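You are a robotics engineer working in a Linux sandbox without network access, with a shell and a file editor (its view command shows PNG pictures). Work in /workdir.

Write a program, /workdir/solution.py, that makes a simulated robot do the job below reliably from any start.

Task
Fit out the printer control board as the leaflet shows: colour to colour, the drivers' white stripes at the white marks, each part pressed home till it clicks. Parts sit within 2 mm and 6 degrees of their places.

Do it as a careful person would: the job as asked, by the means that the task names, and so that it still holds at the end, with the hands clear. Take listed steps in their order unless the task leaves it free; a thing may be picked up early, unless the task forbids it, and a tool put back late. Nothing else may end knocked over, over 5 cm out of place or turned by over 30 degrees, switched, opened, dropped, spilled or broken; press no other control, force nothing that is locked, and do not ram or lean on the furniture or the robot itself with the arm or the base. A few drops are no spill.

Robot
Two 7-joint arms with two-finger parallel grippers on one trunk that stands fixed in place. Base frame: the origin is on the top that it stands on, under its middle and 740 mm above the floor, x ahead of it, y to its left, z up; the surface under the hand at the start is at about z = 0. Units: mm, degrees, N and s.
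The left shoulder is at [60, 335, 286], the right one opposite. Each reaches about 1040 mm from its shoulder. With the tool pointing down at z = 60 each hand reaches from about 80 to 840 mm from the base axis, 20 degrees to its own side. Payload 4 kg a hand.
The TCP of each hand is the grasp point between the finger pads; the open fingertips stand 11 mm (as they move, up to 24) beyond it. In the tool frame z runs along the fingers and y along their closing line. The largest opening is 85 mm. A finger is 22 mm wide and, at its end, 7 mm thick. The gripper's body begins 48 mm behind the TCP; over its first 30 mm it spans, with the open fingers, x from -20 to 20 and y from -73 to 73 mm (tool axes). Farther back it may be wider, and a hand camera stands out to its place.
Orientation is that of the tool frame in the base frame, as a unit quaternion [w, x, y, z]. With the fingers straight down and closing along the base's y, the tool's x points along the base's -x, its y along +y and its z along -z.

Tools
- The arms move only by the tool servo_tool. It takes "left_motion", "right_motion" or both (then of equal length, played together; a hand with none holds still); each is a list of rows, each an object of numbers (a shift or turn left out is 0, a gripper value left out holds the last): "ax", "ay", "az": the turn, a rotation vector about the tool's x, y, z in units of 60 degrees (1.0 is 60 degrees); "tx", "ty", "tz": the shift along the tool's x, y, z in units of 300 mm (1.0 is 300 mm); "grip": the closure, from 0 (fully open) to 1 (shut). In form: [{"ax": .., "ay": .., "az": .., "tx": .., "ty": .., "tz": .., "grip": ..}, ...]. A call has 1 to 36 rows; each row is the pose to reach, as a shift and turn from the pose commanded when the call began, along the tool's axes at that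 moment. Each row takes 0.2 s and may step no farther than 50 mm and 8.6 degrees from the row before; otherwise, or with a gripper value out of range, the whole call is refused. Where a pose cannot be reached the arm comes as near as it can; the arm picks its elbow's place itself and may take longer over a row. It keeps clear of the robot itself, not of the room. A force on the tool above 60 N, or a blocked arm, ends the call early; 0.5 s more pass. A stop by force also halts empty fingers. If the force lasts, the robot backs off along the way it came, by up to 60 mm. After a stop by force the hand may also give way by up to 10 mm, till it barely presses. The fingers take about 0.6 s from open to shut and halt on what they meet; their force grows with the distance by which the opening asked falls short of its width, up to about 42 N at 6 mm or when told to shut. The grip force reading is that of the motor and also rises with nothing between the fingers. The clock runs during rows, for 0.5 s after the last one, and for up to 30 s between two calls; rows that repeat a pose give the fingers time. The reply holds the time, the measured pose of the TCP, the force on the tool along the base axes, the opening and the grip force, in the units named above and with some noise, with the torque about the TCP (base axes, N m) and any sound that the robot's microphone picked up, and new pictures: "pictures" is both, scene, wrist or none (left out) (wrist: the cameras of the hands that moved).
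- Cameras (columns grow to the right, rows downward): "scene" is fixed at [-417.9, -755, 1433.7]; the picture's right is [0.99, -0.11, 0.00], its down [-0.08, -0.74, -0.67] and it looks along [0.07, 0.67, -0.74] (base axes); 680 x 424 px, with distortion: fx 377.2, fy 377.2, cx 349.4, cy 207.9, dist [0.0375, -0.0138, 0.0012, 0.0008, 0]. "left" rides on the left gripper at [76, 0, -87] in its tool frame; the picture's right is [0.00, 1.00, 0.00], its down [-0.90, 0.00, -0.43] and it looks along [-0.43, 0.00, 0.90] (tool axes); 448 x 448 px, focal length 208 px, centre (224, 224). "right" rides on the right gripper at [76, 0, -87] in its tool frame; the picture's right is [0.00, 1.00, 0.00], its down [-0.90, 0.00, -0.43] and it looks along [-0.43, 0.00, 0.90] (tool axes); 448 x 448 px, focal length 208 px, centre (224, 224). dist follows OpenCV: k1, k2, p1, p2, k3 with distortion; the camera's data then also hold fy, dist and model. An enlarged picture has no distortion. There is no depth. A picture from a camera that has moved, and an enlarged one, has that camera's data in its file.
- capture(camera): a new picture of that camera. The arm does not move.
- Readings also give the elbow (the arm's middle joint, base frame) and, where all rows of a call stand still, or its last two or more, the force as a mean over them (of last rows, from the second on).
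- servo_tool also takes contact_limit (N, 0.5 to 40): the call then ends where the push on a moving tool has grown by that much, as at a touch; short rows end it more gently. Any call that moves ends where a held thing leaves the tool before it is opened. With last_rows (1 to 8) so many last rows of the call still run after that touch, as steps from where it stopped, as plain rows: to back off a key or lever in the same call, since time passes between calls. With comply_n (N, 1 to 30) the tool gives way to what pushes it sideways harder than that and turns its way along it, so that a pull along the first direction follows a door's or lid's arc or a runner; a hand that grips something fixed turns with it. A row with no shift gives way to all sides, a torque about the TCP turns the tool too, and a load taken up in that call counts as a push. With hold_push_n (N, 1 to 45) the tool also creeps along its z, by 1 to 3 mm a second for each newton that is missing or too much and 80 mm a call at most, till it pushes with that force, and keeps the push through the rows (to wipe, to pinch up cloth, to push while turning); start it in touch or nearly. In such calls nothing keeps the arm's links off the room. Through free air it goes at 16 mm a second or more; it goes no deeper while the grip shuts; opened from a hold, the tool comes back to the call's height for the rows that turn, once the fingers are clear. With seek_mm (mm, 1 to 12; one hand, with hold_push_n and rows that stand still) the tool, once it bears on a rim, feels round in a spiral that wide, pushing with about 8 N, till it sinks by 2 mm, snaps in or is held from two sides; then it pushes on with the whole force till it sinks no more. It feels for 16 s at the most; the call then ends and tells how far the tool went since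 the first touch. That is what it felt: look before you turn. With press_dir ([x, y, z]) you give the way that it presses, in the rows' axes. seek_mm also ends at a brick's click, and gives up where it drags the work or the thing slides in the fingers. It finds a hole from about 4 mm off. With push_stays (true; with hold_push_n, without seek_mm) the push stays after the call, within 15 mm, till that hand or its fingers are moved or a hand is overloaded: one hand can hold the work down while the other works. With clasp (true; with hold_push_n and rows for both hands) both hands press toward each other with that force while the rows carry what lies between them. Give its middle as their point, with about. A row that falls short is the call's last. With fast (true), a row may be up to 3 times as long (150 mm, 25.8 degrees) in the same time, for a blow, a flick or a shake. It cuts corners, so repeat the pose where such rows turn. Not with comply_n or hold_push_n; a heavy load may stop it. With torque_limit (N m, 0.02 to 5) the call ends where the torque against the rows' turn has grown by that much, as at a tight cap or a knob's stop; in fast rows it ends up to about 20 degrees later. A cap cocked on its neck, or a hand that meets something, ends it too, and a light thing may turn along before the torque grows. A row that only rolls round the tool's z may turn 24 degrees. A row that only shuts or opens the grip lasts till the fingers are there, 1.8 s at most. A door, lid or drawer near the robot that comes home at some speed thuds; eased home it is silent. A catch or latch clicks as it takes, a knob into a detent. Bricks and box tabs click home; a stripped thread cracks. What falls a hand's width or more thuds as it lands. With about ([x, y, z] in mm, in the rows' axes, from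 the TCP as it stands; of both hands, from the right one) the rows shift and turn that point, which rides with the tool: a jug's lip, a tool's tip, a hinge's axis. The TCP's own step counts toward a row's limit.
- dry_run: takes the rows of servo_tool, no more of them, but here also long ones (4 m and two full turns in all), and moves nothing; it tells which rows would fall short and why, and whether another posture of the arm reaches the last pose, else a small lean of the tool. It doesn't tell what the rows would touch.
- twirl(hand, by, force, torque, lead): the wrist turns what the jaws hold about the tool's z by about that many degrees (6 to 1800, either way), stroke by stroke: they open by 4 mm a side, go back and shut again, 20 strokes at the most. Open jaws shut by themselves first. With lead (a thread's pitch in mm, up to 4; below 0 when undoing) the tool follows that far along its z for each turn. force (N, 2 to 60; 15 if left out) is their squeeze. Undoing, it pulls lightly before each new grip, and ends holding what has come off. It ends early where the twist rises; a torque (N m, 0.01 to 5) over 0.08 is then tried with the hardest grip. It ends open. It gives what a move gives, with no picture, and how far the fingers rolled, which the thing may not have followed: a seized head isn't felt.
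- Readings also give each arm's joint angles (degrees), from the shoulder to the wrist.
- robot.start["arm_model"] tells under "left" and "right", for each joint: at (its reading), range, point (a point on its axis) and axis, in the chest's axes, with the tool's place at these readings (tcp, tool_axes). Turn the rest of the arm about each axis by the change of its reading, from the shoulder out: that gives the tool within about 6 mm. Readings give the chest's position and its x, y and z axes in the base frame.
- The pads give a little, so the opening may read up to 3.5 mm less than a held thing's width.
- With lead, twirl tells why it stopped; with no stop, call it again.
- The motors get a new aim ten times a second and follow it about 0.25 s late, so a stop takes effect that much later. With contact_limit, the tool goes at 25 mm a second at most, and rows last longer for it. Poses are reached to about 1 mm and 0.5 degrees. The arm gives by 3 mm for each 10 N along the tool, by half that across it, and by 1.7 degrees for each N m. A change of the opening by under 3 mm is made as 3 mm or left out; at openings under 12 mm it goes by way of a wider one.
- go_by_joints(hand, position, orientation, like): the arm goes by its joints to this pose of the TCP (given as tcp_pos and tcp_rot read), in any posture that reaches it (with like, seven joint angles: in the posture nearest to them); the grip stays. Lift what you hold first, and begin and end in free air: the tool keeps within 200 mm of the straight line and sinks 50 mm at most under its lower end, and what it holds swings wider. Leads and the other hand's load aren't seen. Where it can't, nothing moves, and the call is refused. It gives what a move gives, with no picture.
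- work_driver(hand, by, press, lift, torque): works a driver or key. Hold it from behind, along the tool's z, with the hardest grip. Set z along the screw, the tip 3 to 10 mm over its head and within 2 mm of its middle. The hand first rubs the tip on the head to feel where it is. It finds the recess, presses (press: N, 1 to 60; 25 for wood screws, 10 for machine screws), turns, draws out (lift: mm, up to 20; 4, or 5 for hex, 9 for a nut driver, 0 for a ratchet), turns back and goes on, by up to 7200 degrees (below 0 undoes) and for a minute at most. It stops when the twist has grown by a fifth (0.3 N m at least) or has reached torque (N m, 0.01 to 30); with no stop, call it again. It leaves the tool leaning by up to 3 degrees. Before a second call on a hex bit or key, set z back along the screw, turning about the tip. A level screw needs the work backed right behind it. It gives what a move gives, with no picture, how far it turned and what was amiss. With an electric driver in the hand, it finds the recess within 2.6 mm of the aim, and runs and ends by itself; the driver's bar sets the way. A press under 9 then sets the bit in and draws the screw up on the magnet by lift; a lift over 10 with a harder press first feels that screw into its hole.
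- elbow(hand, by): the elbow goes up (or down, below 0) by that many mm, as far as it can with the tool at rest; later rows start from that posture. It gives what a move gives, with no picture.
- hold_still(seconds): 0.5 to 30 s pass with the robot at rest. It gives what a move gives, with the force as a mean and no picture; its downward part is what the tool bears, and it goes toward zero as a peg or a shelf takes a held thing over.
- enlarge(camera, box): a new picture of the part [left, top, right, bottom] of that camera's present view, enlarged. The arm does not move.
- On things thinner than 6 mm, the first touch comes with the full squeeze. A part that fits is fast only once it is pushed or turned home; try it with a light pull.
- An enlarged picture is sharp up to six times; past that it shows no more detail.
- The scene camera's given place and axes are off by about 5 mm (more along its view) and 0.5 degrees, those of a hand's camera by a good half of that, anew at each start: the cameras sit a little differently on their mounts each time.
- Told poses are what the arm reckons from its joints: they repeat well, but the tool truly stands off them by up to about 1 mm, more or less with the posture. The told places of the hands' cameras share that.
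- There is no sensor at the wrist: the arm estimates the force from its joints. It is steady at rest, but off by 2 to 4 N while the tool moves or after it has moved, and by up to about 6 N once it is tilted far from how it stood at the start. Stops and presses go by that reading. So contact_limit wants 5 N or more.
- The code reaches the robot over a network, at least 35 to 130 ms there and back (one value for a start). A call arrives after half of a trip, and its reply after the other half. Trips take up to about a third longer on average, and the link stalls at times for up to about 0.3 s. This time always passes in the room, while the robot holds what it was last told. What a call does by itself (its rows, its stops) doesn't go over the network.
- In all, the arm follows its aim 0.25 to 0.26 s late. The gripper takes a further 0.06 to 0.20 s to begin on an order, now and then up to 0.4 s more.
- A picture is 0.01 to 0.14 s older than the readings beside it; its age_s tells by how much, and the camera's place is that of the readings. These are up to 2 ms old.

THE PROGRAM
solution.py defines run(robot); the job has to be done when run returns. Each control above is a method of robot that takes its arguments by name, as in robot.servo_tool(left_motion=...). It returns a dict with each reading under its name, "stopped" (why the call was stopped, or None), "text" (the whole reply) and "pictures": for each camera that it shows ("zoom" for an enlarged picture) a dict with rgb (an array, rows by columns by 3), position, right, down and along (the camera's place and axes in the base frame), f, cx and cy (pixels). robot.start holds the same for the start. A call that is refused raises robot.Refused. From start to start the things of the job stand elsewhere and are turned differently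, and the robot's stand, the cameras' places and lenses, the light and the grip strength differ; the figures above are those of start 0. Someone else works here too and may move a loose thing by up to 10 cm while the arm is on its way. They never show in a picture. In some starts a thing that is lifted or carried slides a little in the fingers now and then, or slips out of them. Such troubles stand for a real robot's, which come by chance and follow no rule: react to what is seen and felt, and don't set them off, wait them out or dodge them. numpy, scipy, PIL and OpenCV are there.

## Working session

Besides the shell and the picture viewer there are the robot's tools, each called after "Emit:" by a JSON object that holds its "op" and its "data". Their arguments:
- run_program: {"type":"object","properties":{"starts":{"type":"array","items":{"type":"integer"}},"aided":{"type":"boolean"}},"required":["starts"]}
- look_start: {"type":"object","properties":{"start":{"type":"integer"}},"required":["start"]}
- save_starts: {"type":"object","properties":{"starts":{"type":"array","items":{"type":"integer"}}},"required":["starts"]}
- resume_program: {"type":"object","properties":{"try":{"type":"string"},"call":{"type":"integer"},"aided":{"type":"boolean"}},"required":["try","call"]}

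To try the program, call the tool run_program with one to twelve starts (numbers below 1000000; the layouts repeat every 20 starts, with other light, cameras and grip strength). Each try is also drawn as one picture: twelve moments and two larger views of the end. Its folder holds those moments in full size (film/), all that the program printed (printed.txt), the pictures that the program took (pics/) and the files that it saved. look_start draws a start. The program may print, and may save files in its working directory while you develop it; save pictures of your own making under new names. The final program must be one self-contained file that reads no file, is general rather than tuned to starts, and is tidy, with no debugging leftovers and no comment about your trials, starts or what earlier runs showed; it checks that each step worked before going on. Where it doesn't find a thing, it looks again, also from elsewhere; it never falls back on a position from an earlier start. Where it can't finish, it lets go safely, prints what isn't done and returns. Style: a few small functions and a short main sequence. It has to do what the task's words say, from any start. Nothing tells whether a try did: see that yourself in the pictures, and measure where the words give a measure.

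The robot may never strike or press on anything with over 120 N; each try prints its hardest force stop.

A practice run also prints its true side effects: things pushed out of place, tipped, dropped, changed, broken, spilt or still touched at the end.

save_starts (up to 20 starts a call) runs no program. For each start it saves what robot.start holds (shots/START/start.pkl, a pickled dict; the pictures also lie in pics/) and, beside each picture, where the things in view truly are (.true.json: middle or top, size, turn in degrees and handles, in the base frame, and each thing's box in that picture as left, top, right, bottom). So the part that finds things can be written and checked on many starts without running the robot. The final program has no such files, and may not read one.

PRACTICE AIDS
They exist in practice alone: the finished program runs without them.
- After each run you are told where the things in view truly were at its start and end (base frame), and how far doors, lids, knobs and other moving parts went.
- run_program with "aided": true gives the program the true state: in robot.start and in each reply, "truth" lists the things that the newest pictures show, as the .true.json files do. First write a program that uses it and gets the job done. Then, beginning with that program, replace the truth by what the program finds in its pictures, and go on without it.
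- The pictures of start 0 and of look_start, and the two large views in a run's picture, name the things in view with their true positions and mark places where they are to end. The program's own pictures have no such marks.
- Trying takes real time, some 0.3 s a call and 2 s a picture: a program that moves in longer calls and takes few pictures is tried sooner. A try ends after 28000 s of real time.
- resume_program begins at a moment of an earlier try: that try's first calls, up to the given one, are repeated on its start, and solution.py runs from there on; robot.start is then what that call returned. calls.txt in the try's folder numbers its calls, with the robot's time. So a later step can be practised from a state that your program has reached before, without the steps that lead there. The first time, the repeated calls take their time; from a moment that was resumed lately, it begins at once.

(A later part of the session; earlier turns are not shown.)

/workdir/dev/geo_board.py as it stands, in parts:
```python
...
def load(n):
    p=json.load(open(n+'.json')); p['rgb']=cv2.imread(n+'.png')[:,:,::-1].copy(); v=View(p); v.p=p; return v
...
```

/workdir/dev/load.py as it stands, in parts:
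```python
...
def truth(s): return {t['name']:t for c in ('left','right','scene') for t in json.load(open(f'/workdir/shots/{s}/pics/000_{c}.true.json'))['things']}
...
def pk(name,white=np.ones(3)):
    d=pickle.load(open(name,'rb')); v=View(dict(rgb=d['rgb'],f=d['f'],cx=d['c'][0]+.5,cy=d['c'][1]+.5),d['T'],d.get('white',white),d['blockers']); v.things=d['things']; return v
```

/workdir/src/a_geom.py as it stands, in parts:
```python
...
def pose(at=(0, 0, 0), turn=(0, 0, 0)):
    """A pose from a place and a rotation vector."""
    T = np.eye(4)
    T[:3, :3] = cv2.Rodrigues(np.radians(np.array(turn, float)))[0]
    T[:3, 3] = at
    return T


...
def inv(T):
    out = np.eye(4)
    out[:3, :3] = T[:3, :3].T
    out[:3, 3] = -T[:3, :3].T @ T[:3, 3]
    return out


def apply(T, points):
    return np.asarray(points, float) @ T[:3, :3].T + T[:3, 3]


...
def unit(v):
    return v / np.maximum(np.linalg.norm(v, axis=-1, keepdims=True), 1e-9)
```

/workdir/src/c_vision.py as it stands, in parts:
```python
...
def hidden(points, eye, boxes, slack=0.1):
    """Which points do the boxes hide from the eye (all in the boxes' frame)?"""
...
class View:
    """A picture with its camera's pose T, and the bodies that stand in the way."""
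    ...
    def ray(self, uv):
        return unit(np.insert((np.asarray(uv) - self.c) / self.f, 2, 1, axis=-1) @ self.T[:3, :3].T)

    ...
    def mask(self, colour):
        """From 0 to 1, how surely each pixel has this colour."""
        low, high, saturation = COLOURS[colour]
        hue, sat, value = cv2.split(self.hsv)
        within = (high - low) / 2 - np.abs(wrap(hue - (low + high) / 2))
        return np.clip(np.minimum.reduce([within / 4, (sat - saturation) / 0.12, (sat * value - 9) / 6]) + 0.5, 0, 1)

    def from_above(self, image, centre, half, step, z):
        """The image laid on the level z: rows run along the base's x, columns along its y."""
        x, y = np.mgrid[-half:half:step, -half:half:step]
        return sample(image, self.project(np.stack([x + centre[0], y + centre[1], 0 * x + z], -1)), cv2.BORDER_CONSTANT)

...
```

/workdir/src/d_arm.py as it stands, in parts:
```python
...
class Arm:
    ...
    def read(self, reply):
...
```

Emit:
{"op": "run_program", "data": {"starts": [7,13,3,12], "aided": true}}

```text
start 7: the program ran to its end; ended at 112 s after 112 calls; force stops 0; side effects: none; picture: runs/014_start7/film.png
truly, at the start (base frame, mm): printer control board middle [284.0, -281.0, 25.0], turned -171.0 degrees; red stepper driver middle [228.0, -4.0, 13.0], turned -87.0 degrees; green stepper driver middle [232.0, -84.0, 13.0], turned -87.0 degrees; blue stepper driver middle [277.0, -1.0, 13.0], turned -87.0 degrees; yellow stepper driver middle [282.0, -81.0, 13.0], turned -87.0 degrees; red heat sink middle [379.0, -96.0, 14.0], turned 110.0 degrees; green heat sink middle [263.0, 33.0, 14.0], turned -31.0 degrees; blue heat sink middle [342.0, -36.0, 14.0], turned -27.0 degrees; yellow heat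 sink middle [323.0, -86.0, 14.0], turned -99.0 degrees; red fuse middle [207.0, -491.0, 11.0], turned 156.0 degrees; blue fuse middle [238.0, -555.0, 19.0], turned -90.0 degrees; green terminal block middle [302.0, -470.0, 15.0], turned -153.0 degrees; orange terminal block middle [202.0, -440.0, 15.0], turned 162.0 degrees; radio module middle [295.0, -555.0, 15.0], turned 124.0 degrees; fan bridge middle [383.0, -571.0, 14.0], turned 89.0 degrees; fuse parts board middle [308.0, -495.0, 8.0], turned -90.0 degrees
truly, at the end (base frame, mm): printer control board middle [284.0, -281.0, 25.0], turned -171.0 degrees; red stepper driver middle [228.0, -4.0, 13.0], turned -87.0 degrees; green stepper driver middle [232.0, -84.0, 13.0], turned -87.0 degrees; blue stepper driver middle [277.0, -1.0, 13.0], turned -87.0 degrees; yellow stepper driver middle [282.0, -81.0, 13.0], turned -87.0 degrees; red heat sink middle [379.0, -96.0, 14.0], turned 110.0 degrees; green heat sink middle [263.0, 33.0, 14.0], turned -31.0 degrees; blue heat sink middle [342.0, -36.0, 14.0], turned -27.0 degrees; yellow heat sink middle [323.0, -86.0, 14.0], turned -99.0 degrees; red fuse middle [207.0, -491.0, 11.0], turned 156.0 degrees; blue fuse middle [238.0, -555.0, 19.0], turned -90.0 degrees; green terminal block middle [302.0, -470.0, 15.0], turned -153.0 degrees; orange terminal block middle [202.0, -440.0, 15.0], turned 162.0 degrees; radio module middle [295.0, -555.0, 15.0], turned 124.0 degrees; fan bridge middle [383.0, -571.0, 14.0], turned 89.0 degrees; driver parts board middle [305.0, -40.0, 8.0], turned -87.0 degrees
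7.7   226.2  -104.7    -0.28  -14.93   -0.  ] 0.7731338298668982 [ 285.03 -276.95    3.51 -170.58   -0.32    0.23   -0.  ]
calib left [ 267.5  -266.9   130.9   150.01   -0.08   -0.24   -0.  ] 0.7899747220208837 [ 285.03 -281.8     4.73 -170.6     0.29    0.09   -0.  ]
calib left [ 276.4  -276.2   131.5   -29.97    0.16  -14.77   -0.  ] 0.7045664848084768 [ 280.76 -278.78    4.12 -170.54   -0.42   -0.16    0.  ]
calib left [ 296.4  -251.9    91.8    60.01   -0.1    -0.11    0.  ] 0.8069976522773571 [ 282.39 -282.42    4.71 -170.59    0.03   -0.37   -0.  ]
hand eye [ 0.88 -1.55  4.81 -0.42 -0.3   0.03 -1.17 -1.59  0.02 -0.03  0.01 -0.19] 0.35150492929608035
[-0.1  0.5 -0.1] True -0.3499999999999872
sag -0.3499999999999872
hand eye [ 0.86 -1.76  5.1  -0.43 -0.3   0.02  0.01  0.04  0.02 -0.04  0.01  0.01] 0.40317067799279016
SWING left [ -6.55 250.   450.   180.  ] True [  2.2  -7.7  -2.4  87.3  -0.4 100.3   2. ]
calib right [ 288.2  -288.8   236.3   120.27   -0.05   -0.03    0.  ] 0.80707030524416 [ 283.39 -281.22   -1.64 -170.67   -0.06    0.16   -0.  ]
calib right [ 288.4  -274.1   235.9  -119.74   -0.2     0.38   -0.  ] 0.8090772769097804 [ 283.59 -280.44   -1.57 -170.64   -0.19   -0.08   -0.  ]
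calib right [ 333.8  -280.7   120.3     0.05    0.01   15.16   -0.  ] 0.7616155161618468 [ 282.58 -280.69   -1.4  -170.61    0.07   -0.1     0.  ]
calib right [ 307.2  -324.    120.5   -60.04   -0.     15.08    0.  ] 0.8151940302753106 [ 283.18 -279.77   -1.36 -170.61   -0.1    -0.19    0.  ]
calib right [ 276.3  -272.7    97.    135.21   -0.    -15.16    0.  ] 0.7698575896320843 [ 283.07 -281.07   -1.37 -170.73   -0.08    0.14   -0.  ]
hand eye [-0.67  0.81 -1.24 -0.05  0.07  0.12 -0.27 -0.21  0.   -0.02 -0.01 -0.  ] 0.2584563031469429
[0.1 0.1 1.4] True -0.05000000000000426
sag -0.05000000000000426
hand eye [-0.66  0.79 -1.2  -0.05  0.07  0.12  0.01 -0.01  0.   -0.02 -0.01 -0.  ] 0.2639797633829062
fuse parts board right [ 338.1  -487.3   189.75 -164.84    0.04  -19.75   -0.  ]
fuse parts board right [ 299.3  -525.7   190.05   74.9    -0.25  -19.83   -0.  ]
driver parts board right [296.4  -69.7  190.15  75.07   0.14 -19.86   0.  ]
driver parts board right [283.6  -17.8  189.65 -45.01  -0.33 -19.96  -0.  ]
elbow left [   4.   -7.  365.    2.   -8. -118.   20.  -22.   78. -102.] [412. 338. 703.  64.  80.  10.  87.  89. 104. 176.]
elbow right [  15. -506.  567.  -76.   -8.  -79.   87.  -22.   13. -147.] [ 350. -210.  705.   24.   49.   40.  145.   56.  100.  149.]

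start 13: the program ran to its end; ended at 109 s after 113 calls; force stops 0; side effects: none; picture: runs/014_start13/film.png
truly, at the start (base frame, mm): printer control board middle [376.0, 244.0, 25.0], turned -135.0 degrees; red stepper driver middle [515.0, 468.0, 13.0], turned -135.0 degrees; green stepper driver middle [458.0, 412.0, 13.0], turned -135.0 degrees; blue stepper driver middle [550.0, 433.0, 13.0], turned -135.0 degrees; yellow stepper driver middle [494.0, 376.0, 13.0], turned -135.0 degrees; red heat sink middle [601.0, 427.0, 14.0], turned -20.0 degrees; green heat sink middle [629.0, 409.0, 14.0], turned 126.0 degrees; blue heat sink middle [537.0, 286.0, 14.0], turned -103.0 degrees; yellow heat sink middle [612.0, 378.0, 14.0], turned 126.0 degrees; red fuse middle [219.0, 62.0, 11.0], turned -110.0 degrees; blue fuse middle [152.0, 61.0, 11.0], turned -36.0 degrees; green terminal block middle [233.0, 156.0, 15.0], turned 71.0 degrees; orange terminal block middle [174.0, 159.0, 15.0], turned -88.0 degrees; radio module middle [180.0, 53.0, 17.0], turned -135.0 degrees; fan bridge middle [282.0, 33.0, 14.0], turned 58.0 degrees; driver parts board middle [540.0, 387.0, 8.0], turned -135.0 degrees
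truly, at the end (base frame, mm): printer control board middle [376.0, 244.0, 25.0], turned -135.0 degrees; red stepper driver middle [515.0, 468.0, 13.0], turned -135.0 degrees; green stepper driver middle [458.0, 412.0, 13.0], turned -135.0 degrees; blue stepper driver middle [550.0, 433.0, 13.0], turned -135.0 degrees; yellow stepper driver middle [494.0, 376.0, 13.0], turned -135.0 degrees; red heat sink middle [601.0, 427.0, 14.0], turned -20.0 degrees; green heat sink middle [629.0, 409.0, 14.0], turned 126.0 degrees; blue heat sink middle [537.0, 286.0, 14.0], turned -103.0 degrees; yellow heat sink middle [612.0, 378.0, 14.0], turned 126.0 degrees; red fuse middle [219.0, 62.0, 11.0], turned -110.0 degrees; blue fuse middle [152.0, 61.0, 11.0], turned -36.0 degrees; green terminal block middle [233.0, 156.0, 15.0], turned 71.0 degrees; orange terminal block middle [174.0, 159.0, 15.0], turned -88.0 degrees; radio module middle [180.0, 53.0, 17.0], turned -135.0 degrees; fan bridge middle [282.0, 33.0, 14.0], turned 58.0 degrees; driver parts board middle [540.0, 387.0, 8.0], turned -135.0 degrees
   0.  ] 0.765375370459153 [ 376.68  246.86    4.17 -135.16    0.01    0.1    -0.  ]
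calib left [358.5  256.9  130.2  150.05   0.28  -0.22   0.  ] 0.7927361024158442 [ 377.47  243.06    4.33 -135.18    0.18   -0.09   -0.  ]
calib left [377.1  263.1  129.9   89.94   0.14   0.17  -0.  ] 0.7754375319192666 [ 375.6   242.6     4.2  -135.16    0.14   -0.25   -0.  ]
calib left [406.7  242.7   91.7    0.04  -0.05   0.18  -0.  ] 0.7776951166194368 [ 374.18  245.12    4.04 -135.16   -0.14   -0.2    -0.  ]
hand eye [-0.59 -0.64  4.59 -0.17  0.04 -0.13 -0.98  1.77  0.    0.01 -0.03  0.14] 0.4099907963164604
[1.  1.1 1.4] True -0.2500000000000071
sag -0.2500000000000071
hand eye [-0.59 -0.74  4.82 -0.17  0.04 -0.13  0.   -0.    0.    0.01 -0.03  0.  ] 0.4101875883058881
SWING left [ 61.64 250.   450.   180.  ] True [-58.9  -7.3   2.8  87.    0.2 100.5   0.4]
calib right [ 329.6   231.6   231.1  -165.03   -0.04   15.06    0.  ] 0.7509743675898941 [ 375.95  243.63    4.8  -134.81    0.02   -0.49   -0.  ]
calib right [376.3  177.   226.5   90.02  -0.03 -14.97  -0.  ] 0.775750837183848 [ 374.67  241.65    4.05 -134.64   -0.27   -0.04   -0.  ]
calib right [409.6  206.4  120.1  -45.01  -0.11  14.99  -0.  ] 0.7972846456429613 [ 375.05  245.42    4.7  -134.83    0.3     0.11   -0.  ]
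calib right [365.   242.9  131.4   14.89  -0.22 -14.86   0.  ] 0.7460383279296908 [ 372.69  243.63    3.57 -134.76   -0.03    0.2    -0.  ]
calib right [ 346.3   227.9    90.4  -149.87   -0.13   -0.02    0.  ] 0.7995245176066396 [ 377.77  245.5     4.08 -134.75    0.15   -0.49   -0.  ]
hand eye [ 0.72  1.41  5.05  0.35 -0.28  0.02  2.37 -0.74  0.   -0.   -0.05 -0.14] 0.35187936737537484
[ 0.5 -1.2  1.8] True -0.05000000000000426
sag -0.05000000000000426
hand eye [ 0.73  1.39  5.09  0.35 -0.28  0.02 -0.01 -0.    0.   -0.   -0.05 -0.  ] 0.36104147250830465
fuse parts board right [ 245.8    93.3   194.75 -135.25   -0.37  -19.65    0.  ]
fuse parts board right [229.5   36.1  194.75 104.77   0.08 -20.29  -0.  ]
SWING right [  9.21 250.   450.   180.  ] True [  7.8  -7.8   0.1  87.3  -0.1 100.3   1.3]
driver parts board left [ 557.7   416.4   195.15 -120.31    0.15  -19.88   -0.  ]
driver parts board left [556.9  356.6  194.85 120.05  -0.09 -20.13   0.  ]
elbow left [  28.   73.  589.  -59.   -7.  -34.   67.  -52.   34. -175.] [343. 462. 703.  82.  44. 104. 127.  36. 100. 161.]
elbow right [   5. -345.  468.    8.   -8.  -58.   53.  -18.   36. -143.] [394. -59. 703.  60.  65.   2. 118.  61. 100. 132.]

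start 3: the program ran to its end; ended at 111 s after 112 calls; force stops 0; side effects: none; picture: runs/014_start3/film.png
truly, at the start (base frame, mm): printer control board middle [264.0, -210.0, 25.0], turned -92.0 degrees; red stepper driver middle [224.0, 50.0, 13.0], turned -91.0 degrees; green stepper driver middle [223.0, -30.0, 13.0], turned -91.0 degrees; blue stepper driver middle [274.0, 49.0, 13.0], turned -91.0 degrees; yellow stepper driver middle [273.0, -31.0, 13.0], turned -91.0 degrees; red heat sink middle [269.0, 83.0, 14.0], turned -136.0 degrees; green heat sink middle [324.0, 43.0, 14.0], turned 7.0 degrees; blue heat sink middle [371.0, 3.0, 14.0], turned -82.0 degrees; yellow heat sink middle [387.0, -48.0, 14.0], turned -17.0 degrees; red fuse middle [212.0, -449.0, 11.0], turned -128.0 degrees; blue fuse middle [321.0, -482.0, 11.0], turned -142.0 degrees; green terminal block middle [228.0, -341.0, 10.0], turned -179.0 degrees; orange terminal block middle [281.0, -368.0, 15.0], turned -76.0 degrees; radio module middle [290.0, -485.0, 17.0], turned -90.0 degrees; fan bridge middle [382.0, -501.0, 14.0], turned -85.0 degrees; fuse parts board middle [308.0, -445.0, 8.0], turned -90.0 degrees
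truly, at the end (base frame, mm): printer control board middle [264.0, -210.0, 25.0], turned -92.0 degrees; red stepper driver middle [224.0, 50.0, 13.0], turned -91.0 degrees; green stepper driver middle [223.0, -30.0, 13.0], turned -91.0 degrees; blue stepper driver middle [274.0, 49.0, 13.0], turned -91.0 degrees; yellow stepper driver middle [273.0, -31.0, 13.0], turned -91.0 degrees; red heat sink middle [269.0, 83.0, 14.0], turned -136.0 degrees; green heat sink middle [324.0, 43.0, 14.0], turned 7.0 degrees; blue heat sink middle [371.0, 3.0, 14.0], turned -82.0 degrees; yellow heat sink middle [387.0, -48.0, 14.0], turned -17.0 degrees; red fuse middle [212.0, -449.0, 11.0], turned -128.0 degrees; blue fuse middle [321.0, -482.0, 11.0], turned -142.0 degrees; green terminal block middle [228.0, -341.0, 10.0], turned -179.0 degrees; orange terminal block middle [281.0, -368.0, 15.0], turned -76.0 degrees; radio module middle [290.0, -485.0, 17.0], turned -90.0 degrees; fan bridge middle [382.0, -501.0, 14.0], turned -85.0 degrees; driver parts board middle [298.0, 9.0, 8.0], turned -91.0 degrees
.8060221357141303 [ 262.83 -208.52   -2.    -91.91   -0.17   -0.     -0.  ]
calib left [ 257.4  -188.7   130.1   104.98    0.14    0.05    0.  ] 0.7907223998138433 [ 265.93 -210.44   -2.21  -91.93   -0.02    0.13   -0.  ]
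calib left [ 280.2  -196.4   129.5    44.99   -0.05   -0.08    0.  ] 0.7799205755070467 [ 264.64 -212.18   -2.11  -91.96    0.07    0.01    0.  ]
calib left [ 272.   -219.3    97.1   -44.95    0.09  -14.84    0.  ] 0.7197674216512351 [ 262.2  -211.18   -2.2   -91.96   -0.09   -0.17    0.  ]
hand eye [ 1.86  2.   -1.44  0.09 -0.02  0.16 -1.06  1.56 -0.   -0.01 -0.   -0.11] 0.1915574626661396
[-1.7  0.4  0.5] True -0.25
sag -0.25
hand eye [ 1.84  1.85 -1.23  0.08 -0.01  0.16  0.01  0.01 -0.   -0.01 -0.    0.  ] 0.19771125286149527
SWING left [-10.37 250.   450.   180.  ] True [  9.9  -7.6   0.6  87.3   0.1 100.4   1. ]
calib right [ 266.5  -219.1   236.2   104.95    0.07   -0.12   -0.  ] 0.7720817196602847 [ 267.42 -213.04    2.45  -92.16    0.34    0.13    0.  ]
calib right [ 259.1  -209.9   236.3   -15.02   -0.25   -0.05   -0.  ] 0.7779163301834134 [ 259.81 -211.59    2.6   -92.17   -0.07   -0.41   -0.  ]
calib right [ 267.4  -204.2   130.9  -135.16    0.15  -15.34   -0.  ] 0.7543360856431908 [ 265.87 -205.89    1.68  -92.3    -0.27    0.36    0.  ]
calib right [ 263.   -196.2   131.    -75.27   -0.29  -15.08    0.  ] 0.7482949697530628 [ 261.21 -206.78    1.56  -92.28   -0.46   -0.06   -0.  ]
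calib right [ 248.4  -159.2    80.7   105.09    0.18   15.13   -0.  ] 0.7461213717486839 [ 266.28 -212.49    3.32  -92.05    0.34    0.07    0.  ]
hand eye [ 0.43  1.89  3.82 -0.07  0.32  0.21 -2.2  -2.27  0.   -0.01  0.   -0.18] 0.21880715729577105
[-2.1  2.7 -0.2] True -0.15000000000000568
sag -0.15000000000000568
hand eye [ 0.45  1.83  3.95 -0.07  0.32  0.22  0.02 -0.    0.   -0.01  0.   -0.01] 0.22414778340452202
fuse parts board right [ 305.2  -409.7   192.85  -90.08    0.18  -20.03   -0.  ]
fuse parts board right [ 340.7  -461.4   192.85  150.12   -0.05  -19.91   -0.  ]
SWING right [-77.85 250.   450.   180.  ] True [-78.5  -7.4   0.3  87.2   0.1 100.4   1.1]
driver parts board left [328.1    2.5  189.05 164.83   0.22 -19.96  -0.  ]
driver parts board left [276.6  -14.6  189.35  45.01   0.14 -20.12  -0.  ]
elbow left [  6.   3. 536.  10.  -8. -38.  60. -34.  38. -91.] [264. 345. 703.  92.  53.  52.  98.  37. 100. 136.]
elbow right [ -25. -417.  485. -164.  -61. -157.   84.  -45.   19. -140.] [332.  40. 703. -29.  23.  14. 139.  16. 102. 106.]

start 12: the program ran to its end; ended at 107 s after 109 calls; force stops 0; side effects: none; picture: runs/014_start12/film.png
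truly, at the start (base frame, mm): printer control board middle [276.0, 16.0, 25.0], turned -2.0 degrees; blue stepper driver middle [283.0, 295.0, 13.0], turned -90.0 degrees; yellow stepper driver middle [283.0, 215.0, 13.0], turned -90.0 degrees; green heat sink middle [380.0, 208.0, 14.0], turned -176.0 degrees; blue heat sink middle [339.0, 270.0, 14.0], turned -161.0 degrees; yellow heat sink middle [396.0, 265.0, 14.0], turned 47.0 degrees; red fuse middle [293.0, -111.0, 11.0], turned 77.0 degrees; blue fuse middle [231.0, -272.0, 11.0], turned -144.0 degrees; green terminal block middle [301.0, -202.0, 15.0], turned -114.0 degrees; orange terminal block middle [232.0, -177.0, 15.0], turned -137.0 degrees; radio module middle [318.0, -264.0, 15.0], turned -26.0 degrees; fan bridge middle [368.0, -195.0, 14.0], turned -90.0 degrees; control board leaflet middle [600.0, -45.0, 133.0], turned -91.0 degrees; fuse parts board middle [308.0, -195.0, 8.0], turned -90.0 degrees; driver parts board middle [308.0, 255.0, 8.0], turned -90.0 degrees; teal t-shirt middle [225.0, 577.0, 44.0], its own corners (two of the hem, then the upper outer ends) [[234.0, 483.0, 4.0], [206.0, 587.0, 2.0], [354.0, 496.0, 12.0], [166.0, 508.0, 1.0]], the middle of its top edge [258.0, 687.0, 5.0], 12% lying open
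truly, at the end (base frame, mm): printer control board middle [276.0, 16.0, 25.0], turned -2.0 degrees; red stepper driver middle [233.0, 295.0, 13.0], turned -90.0 degrees; green stepper driver middle [233.0, 215.0, 13.0], turned -90.0 degrees; blue stepper driver middle [283.0, 295.0, 13.0], turned -90.0 degrees; yellow stepper driver middle [283.0, 215.0, 13.0], turned -90.0 degrees; red heat sink middle [253.0, 330.0, 14.0], turned 139.0 degrees; green heat sink middle [380.0, 208.0, 14.0], turned -176.0 degrees; blue heat sink middle [339.0, 270.0, 14.0], turned -161.0 degrees; yellow heat sink middle [396.0, 265.0, 14.0], turned 47.0 degrees; red fuse middle [293.0, -111.0, 11.0], turned 77.0 degrees; blue fuse middle [231.0, -272.0, 11.0], turned -144.0 degrees; green terminal block middle [301.0, -202.0, 15.0], turned -114.0 degrees; orange terminal block middle [232.0, -177.0, 15.0], turned -137.0 degrees; radio module middle [318.0, -264.0, 15.0], turned -26.0 degrees; fan bridge middle [368.0, -195.0, 14.0], turned -90.0 degrees; driver parts board middle [308.0, 255.0, 8.0], turned -90.0 degrees
lib left [ 278.5    21.1   236.3  -120.13   -0.21   -0.13   -0.  ] 0.8052011755813276 [275.43  18.81   0.11  -1.38  -0.02   0.01  -0.  ]
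calib left [265.2   36.5  130.1  120.28  -0.11   0.05  -0.  ] 0.8114935457337037 [278.96  14.54   0.13  -1.39   0.07  -0.05  -0.  ]
calib left [289.2   31.4  130.2   59.98   0.14   0.3    0.  ] 0.805842001126195 [276.69  12.32   0.1   -1.38   0.03  -0.05   0.  ]
calib left [285.1    7.2   96.9  -29.98  -0.27 -15.16  -0.  ] 0.8188896279070749 [272.63  14.49  -0.67  -1.41  -0.03  -0.01  -0.  ]
hand eye [ 2.27  2.11  1.08 -0.02 -0.01  0.05  3.3   1.04 -0.    0.   -0.02 -0.02] 0.27588288540841077
[0.4 1.  0.9] True -0.3500000000000085
sag -0.3500000000000085
hand eye [ 2.26  1.9   1.38 -0.03 -0.01  0.05  0.01 -0.02 -0.    0.   -0.02  0.  ] 0.2789167172571183
SWING left [ 42.37 250.   450.   180.  ] True [-39.4  -7.6   2.7  87.1   0.4 100.3  -0.2]
calib right [284.5   13.2  235.5  165.06  -0.02  -0.01  -0.  ] 0.6525356109479812 [273.96  14.17  -3.6   -1.62  -0.33   0.09  -0.  ]
calib right [272.    22.9  235.7  -75.11   0.02  -0.08  -0.  ] 0.6528681160996078 [277.6   13.31  -3.56  -1.62  -0.04  -0.17  -0.  ]
calib right [268.4    8.4  131.3   30.08  -0.27 -14.78   0.  ] 0.5985643491044182 [278.08  16.76  -3.06  -1.49   0.12  -0.16  -0.  ]
calib right [272.8   36.7  130.5  104.8    0.25   0.15   0.  ] 0.6773313607513544 [275.14  16.7   -3.26  -1.65  -0.08  -0.13  -0.  ]
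calib right [ 244.9     8.4    91.6  -164.91   -0.09   -0.05   -0.  ] 0.6498216694605962 [274.45  13.94  -3.46  -1.6   -0.27  -0.1    0.  ]
hand eye [ 0.26 -0.13 -3.96  0.01 -0.25  0.07  1.64  1.02 -0.01 -0.02 -0.04 -0.19] 0.5086260473768363
[0.4 2.2 2.1] True 0.04999999999999716
sag 0.04999999999999716
hand eye [ 0.26 -0.11 -4.01  0.01 -0.25  0.07 -0.   -0.   -0.01 -0.02 -0.04 -0.  ] 0.5084923662783432
fuse parts board right [ 283.4  -179.2   188.45  -30.02   -0.36  -20.01   -0.  ]
fuse parts board right [ 333.1  -180.6   188.85 -150.09   -0.02  -20.15    0.  ]
SWING right [ -8.49 250.   450.   180.  ] True [ -9.4  -8.    0.7  87.4  -0.2 100.4   1.4]
driver parts board left [ 330.1   281.1   191.25 -134.99   -0.05  -19.68    0.  ]
driver parts board left [319.4  223.1  191.15 104.93   0.07 -20.13   0.  ]
elbow left [ -33.  -88.  301.  -39.   -8.  -45.   87.  -69.   16. -166.] [219. 373. 703. 108.  87. 124. 128.  27. 117. 139.]
elbow right [   2. -360.  468.   -9.   -8.  -90.   87.   -0.   38.  -85.] [ 428. -190.  703.   42.   65.    1.  131.   72.  100.  166.]
```

```bash
cd /workdir && cat > dev/pm.py <<'E'
import cv2,numpy as np,sys,pickle
out,cols,size=sys.argv[1],int(sys.argv[2]),int(sys.argv[3]); ims=[]
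for f in sys.argv[4:]:
    im=np.ascontiguousarray(pickle.load(open(f,'rb'))['rgb'][:,:,::-1]); im=cv2.resize(im,(size,size),interpolation=cv2.INTER_AREA)
    cv2.putText(im,f.split('/')[-2][4:]+' '+f.split('/')[-1][:-4],(3,12),0,.45,(0,255,255),1); ims.append(im)
while len(ims)%cols: ims.append(np.zeros_like(ims[0]))
cv2.imwrite(out,np.vstack([np.hstack(ims[i:i+cols]) for i in range(0,len(ims),cols)]))
E
ls runs/014_start7 | tr '\n' ' '; python3 dev/pm.py dev/m.png 4 400 runs/014_start7/wide*.pkl runs/014_start7/tray*.pkl
```

```text
calls.txt elb.pkl film film.png pics printed.txt solution.py tray0_0.pkl tray0_1.pkl tray1_0.pkl tray1_1.pkl truth.json wide_left0.pkl wide_left1.pkl wide_left2.pkl wide_left3.pkl wide_left4.pkl wide_right0.pkl wide_right1.pkl wide_right2.pkl wide_right3.pkl wide_right4.pkl zoom0_0_1.pkl zoom0_0_2.pkl zoom0_0_3.pkl zoom0_0_4.pkl zoom0_0_5.pkl zoom0_0_6.pkl zoom0_1_1.pkl zoom0_1_2.pkl zoom0_1_3.pkl zoom0_1_4.pkl zoom0_1_5.pkl zoom0_1_6.pkl zoom1_0_1.pkl zoom1_0_2.pkl zoom1_0_3.pkl zoom1_0_4.pkl zoom1_0_5.pkl zoom1_0_6.pkl zoom1_0_7.pkl zoom1_1_1.pkl zoom1_1_2.pkl zoom1_1_3.pkl zoom1_1_4.pkl zoom1_1_5.pkl zoom1_1_6.pkl zoom1_1_7.pkl zoom1_1_8.pkl 
```

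View /workdir/dev/m.png

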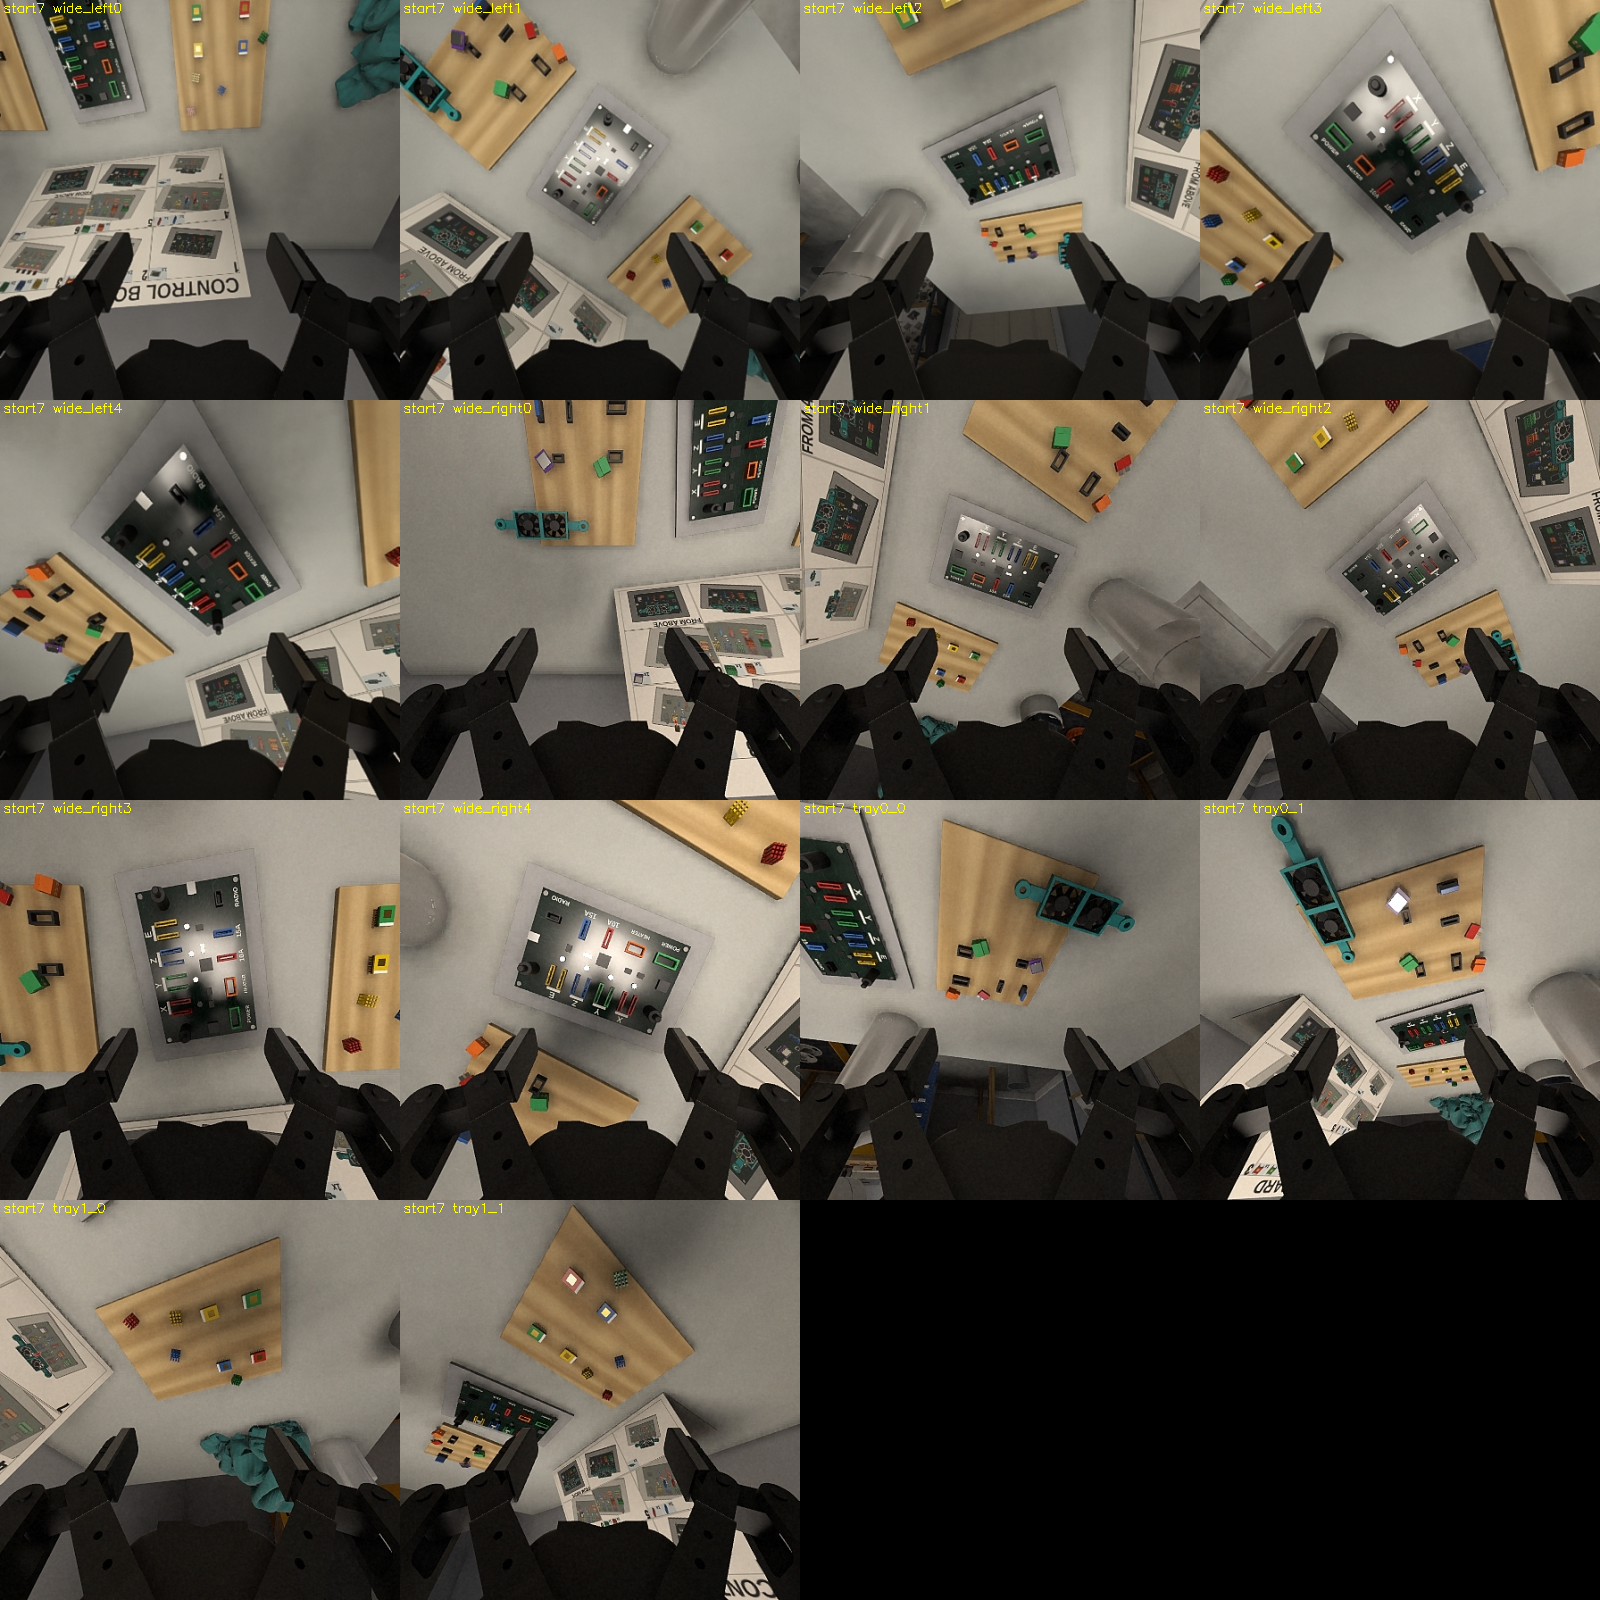

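```bash
cd /workdir && cat > dev/t_scene.py <<'E'
exec(open('dev/load.py').read())
LEAFLET=np.array([[(-210,0,-20),(210,330,0)]],float)
def mosaic(views, images, centre, half, step, z):
    total=count=0
    for view,image in zip(views,images):
        clear=view.from_above(view.clear(),centre,half,step,z)
        total=total+clear*view.from_above(image,centre,half,step,z); count=count+clear
    return total/np.maximum(count,1), count
def clear(self):
    v,u=np.mgrid[0:self.rgb.shape[0]:8,0:self.rgb.shape[1]:8]
    pts=self.T[:3,3]+self.ray(np.stack([u,v],-1)+3.5).reshape(-1,3)*200
    boxes,B=self.blockers[0]
    ok=~hidden(apply(inv(B),pts),apply(inv(B),self.T[:3,3]),boxes,-4)
    return cv2.resize(ok.reshape(u.shape).astype(np.float32),self.rgb.shape[1::-1],interpolation=cv2.INTER_NEAREST)
View.clear=clear
def meet(a,ra,b,rb):
    n=np.cross(ra,rb); s=(np.cross(b-a,rb)*n).sum(-1)/np.maximum((n*n).sum(-1),1e-9)
    return a+s[...,None]*ra, np.abs(unit(n)@(b-a)), np.linalg.norm(n,axis=-1)
def find_leaflet(views):
    sift=cv2.SIFT_create(contrastThreshold=0.02); found=[]
    for view in views:
        grey=cv2.cvtColor(view.rgb,cv2.COLOR_RGB2GRAY)
        keys,looks=sift.detectAndCompute(grey,view.clear().astype(np.uint8))
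        found.append((view.T[:3,3],view.ray(cv2.KeyPoint_convert(keys)),looks))
    points=[]
    for (a,ra,la),(b,rb,lb) in itertools.combinations(found,2):
        i,j=np.array([(m.queryIdx,m.trainIdx) for m in cv2.BFMatcher(crossCheck=True).match(la,lb)]).T
        p,miss,sine=meet(a,ra[i],b,rb[j])
        points.append(p[(miss<2)&(sine>0.15)&(p[:,2]>25)&(p[:,2]<270)&(np.linalg.norm(p,axis=1)<1100)])
    points=np.vstack(points); best=(0,)
    for yaw in range(360):
        T=pose(turn=(0,0,yaw))@pose(turn=(54,0,0)); h=points@T[:3,2]
        near=np.abs(h-h[:,None])<4; k=np.argmax(near.sum(1))
        if near[k].sum()>best[0]: best=(near[k].sum(),yaw,points[near[k]],T)
    n,yaw,p,T=best; q=p@T[:3,:3]
    foot=apply(T,(np.median(q[:,0]),-np.median(q[:,2])/np.tan(np.radians(54)),np.median(q[:,2])))
    return len(points),n,yaw-360,foot,np.percentile(q[:,0],[2,98])-np.median(q[:,0]),pose(foot)@T
ims=[]
for d in sys.argv[1:]:
    views=[pk(f) for f in sorted(glob.glob(d+'/wide*.pkl'))]; tr=json.load(open(d+'/truth.json')); B=np.array(tr['B'])
    t=time.time(); o=find_leaflet(views); l=tr['control board leaflet']
    print(d,o[:-1],'true',l['yaw'],apply(inv(o[-1]),l['centre']),time.time()-t)
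    m,c=mosaic(views,[v.mask('wood') for v in views],B[:2,3],450,2,8)
    ims.append(np.vstack([m*255,c*25]))
cv2.imwrite('dev/m.png',np.hstack(ims))
E
python3 dev/t_scene.py runs/013_start0 runs/014_start*
```

```text
runs/013_start0 (138, np.int64(52), -92, array([ 484.96, -155.65,   -0.  ]), array([-206.84,   61.32])) true -93.0 [-102.36  169.04   -6.39] 0.4852910041809082
runs/014_start12 (125, np.int64(37), -92, array([494.53,  -3.68,   0.  ]), array([-122.65,  161.11])) true -91.0 [ 37.62 170.4   -8.26] 0.5030021667480469
runs/014_start13 (322, np.int64(213), -139, array([477.5 , 118.38,  -0.  ]), array([-134.83,   58.63])) true -140.0 [-110.55  172.17  -10.69] 0.4630908966064453
runs/014_start3 (211, np.int64(129), -96, array([ 459.5 , -242.31,    0.  ]), array([-55.65, 132.84])) true -97.0 [-28.66 170.54  -8.46] 0.503192663192749
runs/014_start7 (312, np.int64(199), -83, array([ 478.65, -335.28,   -0.  ]), array([-206.36,   78.36])) true -83.0 [-97.96 170.54  -8.46] 0.4478573799133301[ WARN:0@3.949] global loadsave.cpp:1063 imwrite_ Unsupported depth image for selected encoder is fallbacked to CV_8U.
```

View /workdir/dev/m.png

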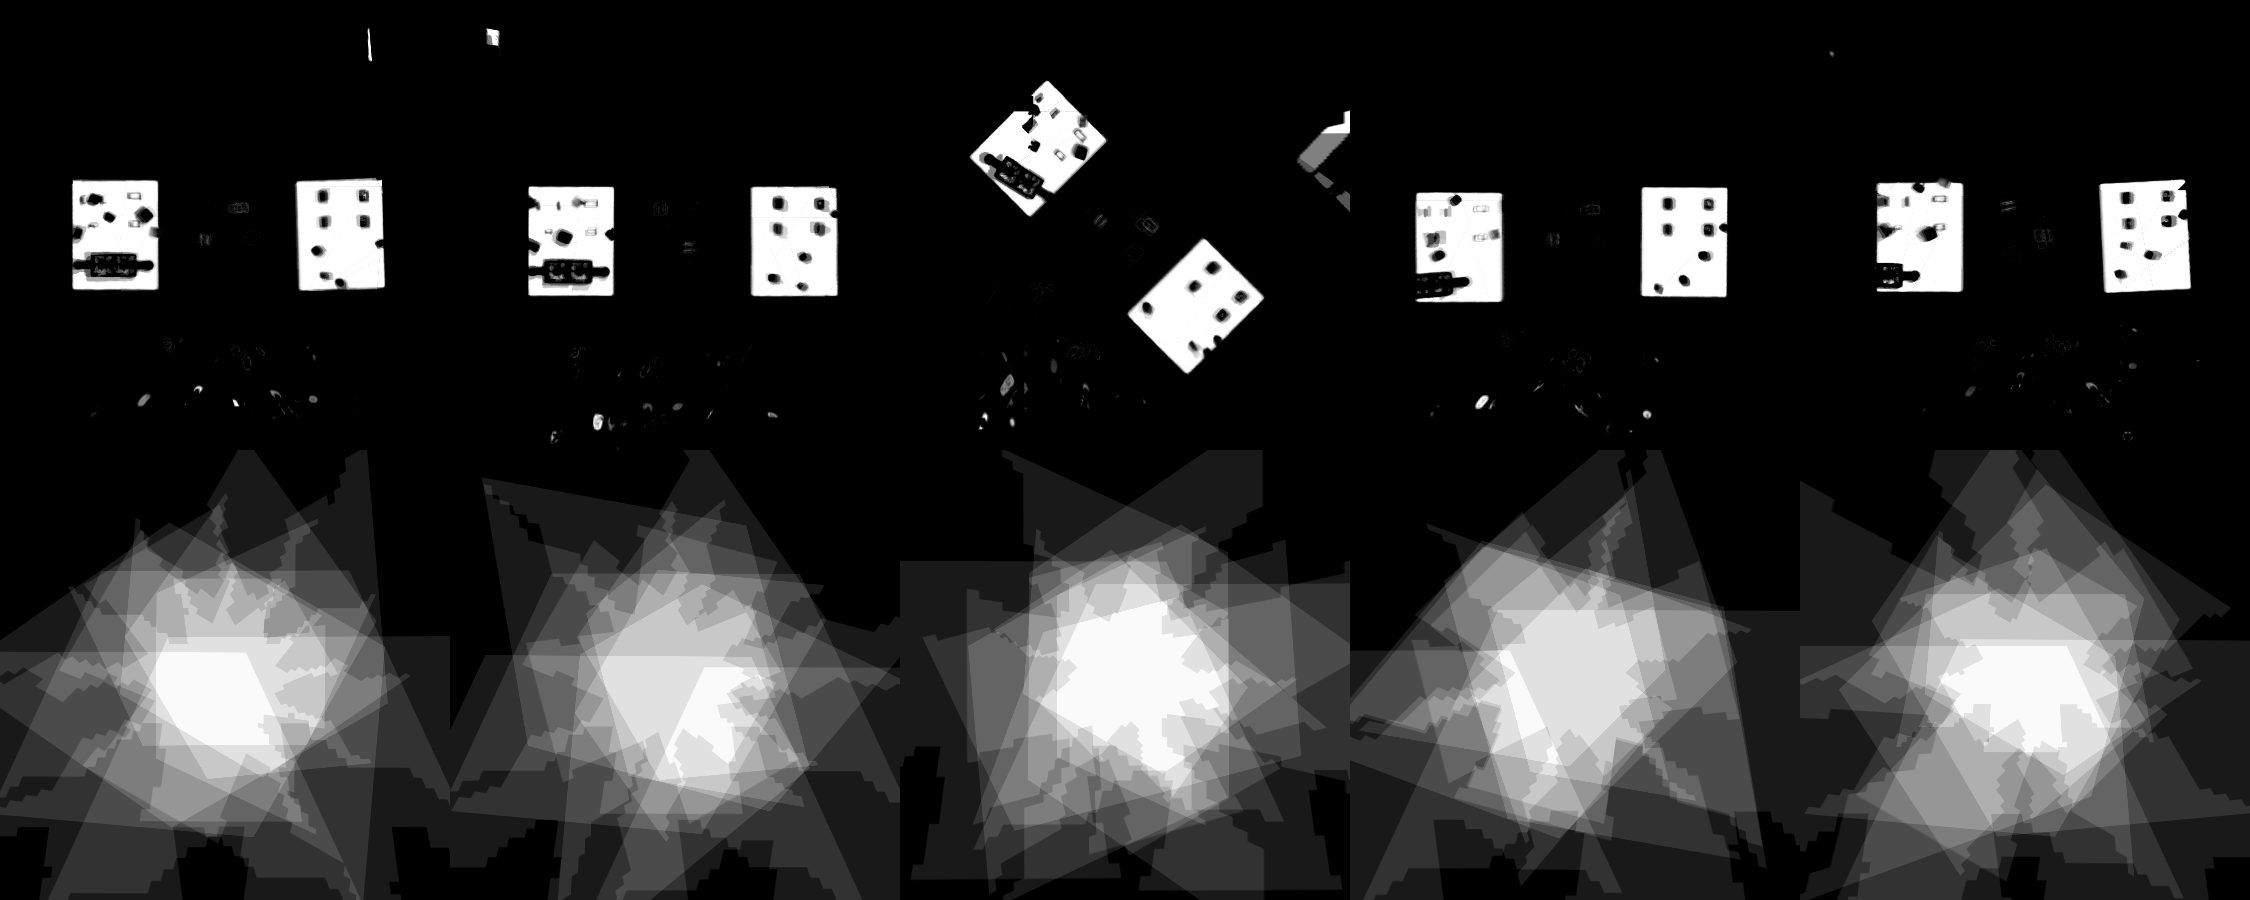

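```bash
cd /workdir && cat > dev/t_mask.py <<'E'
exec(open('dev/load.py').read())
pal={'red':(0,0,255),'orange':(0,140,255),'wood':(60,90,110),'yellow':(0,255,255),'green':(0,200,0),'teal':(200,200,0),'blue':(255,60,0),'purple':(200,0,200)}
ims=[]
for f in sys.argv[2:]:
    v=pk(f); m=sum(v.mask(c)[...,None]*np.array(pal[c]) for c in pal).clip(0,255).astype(np.uint8)
    ims.append(cv2.resize(np.vstack([v.rgb[:,:,::-1],m]),(260,520),interpolation=cv2.INTER_AREA))
n=int(sys.argv[1])
while len(ims)%n: ims.append(ims[0]*0)
cv2.imwrite('dev/m.png',np.vstack([np.hstack(ims[i:i+n]) for i in range(0,len(ims),n)]))
E
python3 dev/t_mask.py 7 runs/014_start12/zoom0_1*.pkl runs/014_start12/tray0_1.pkl runs/014_start12/wide_right3.pkl runs/014_start12/zoom1_1*.pkl runs/014_start7/zoom1_1_[1-6].pkl
```

```text
(no output)
```

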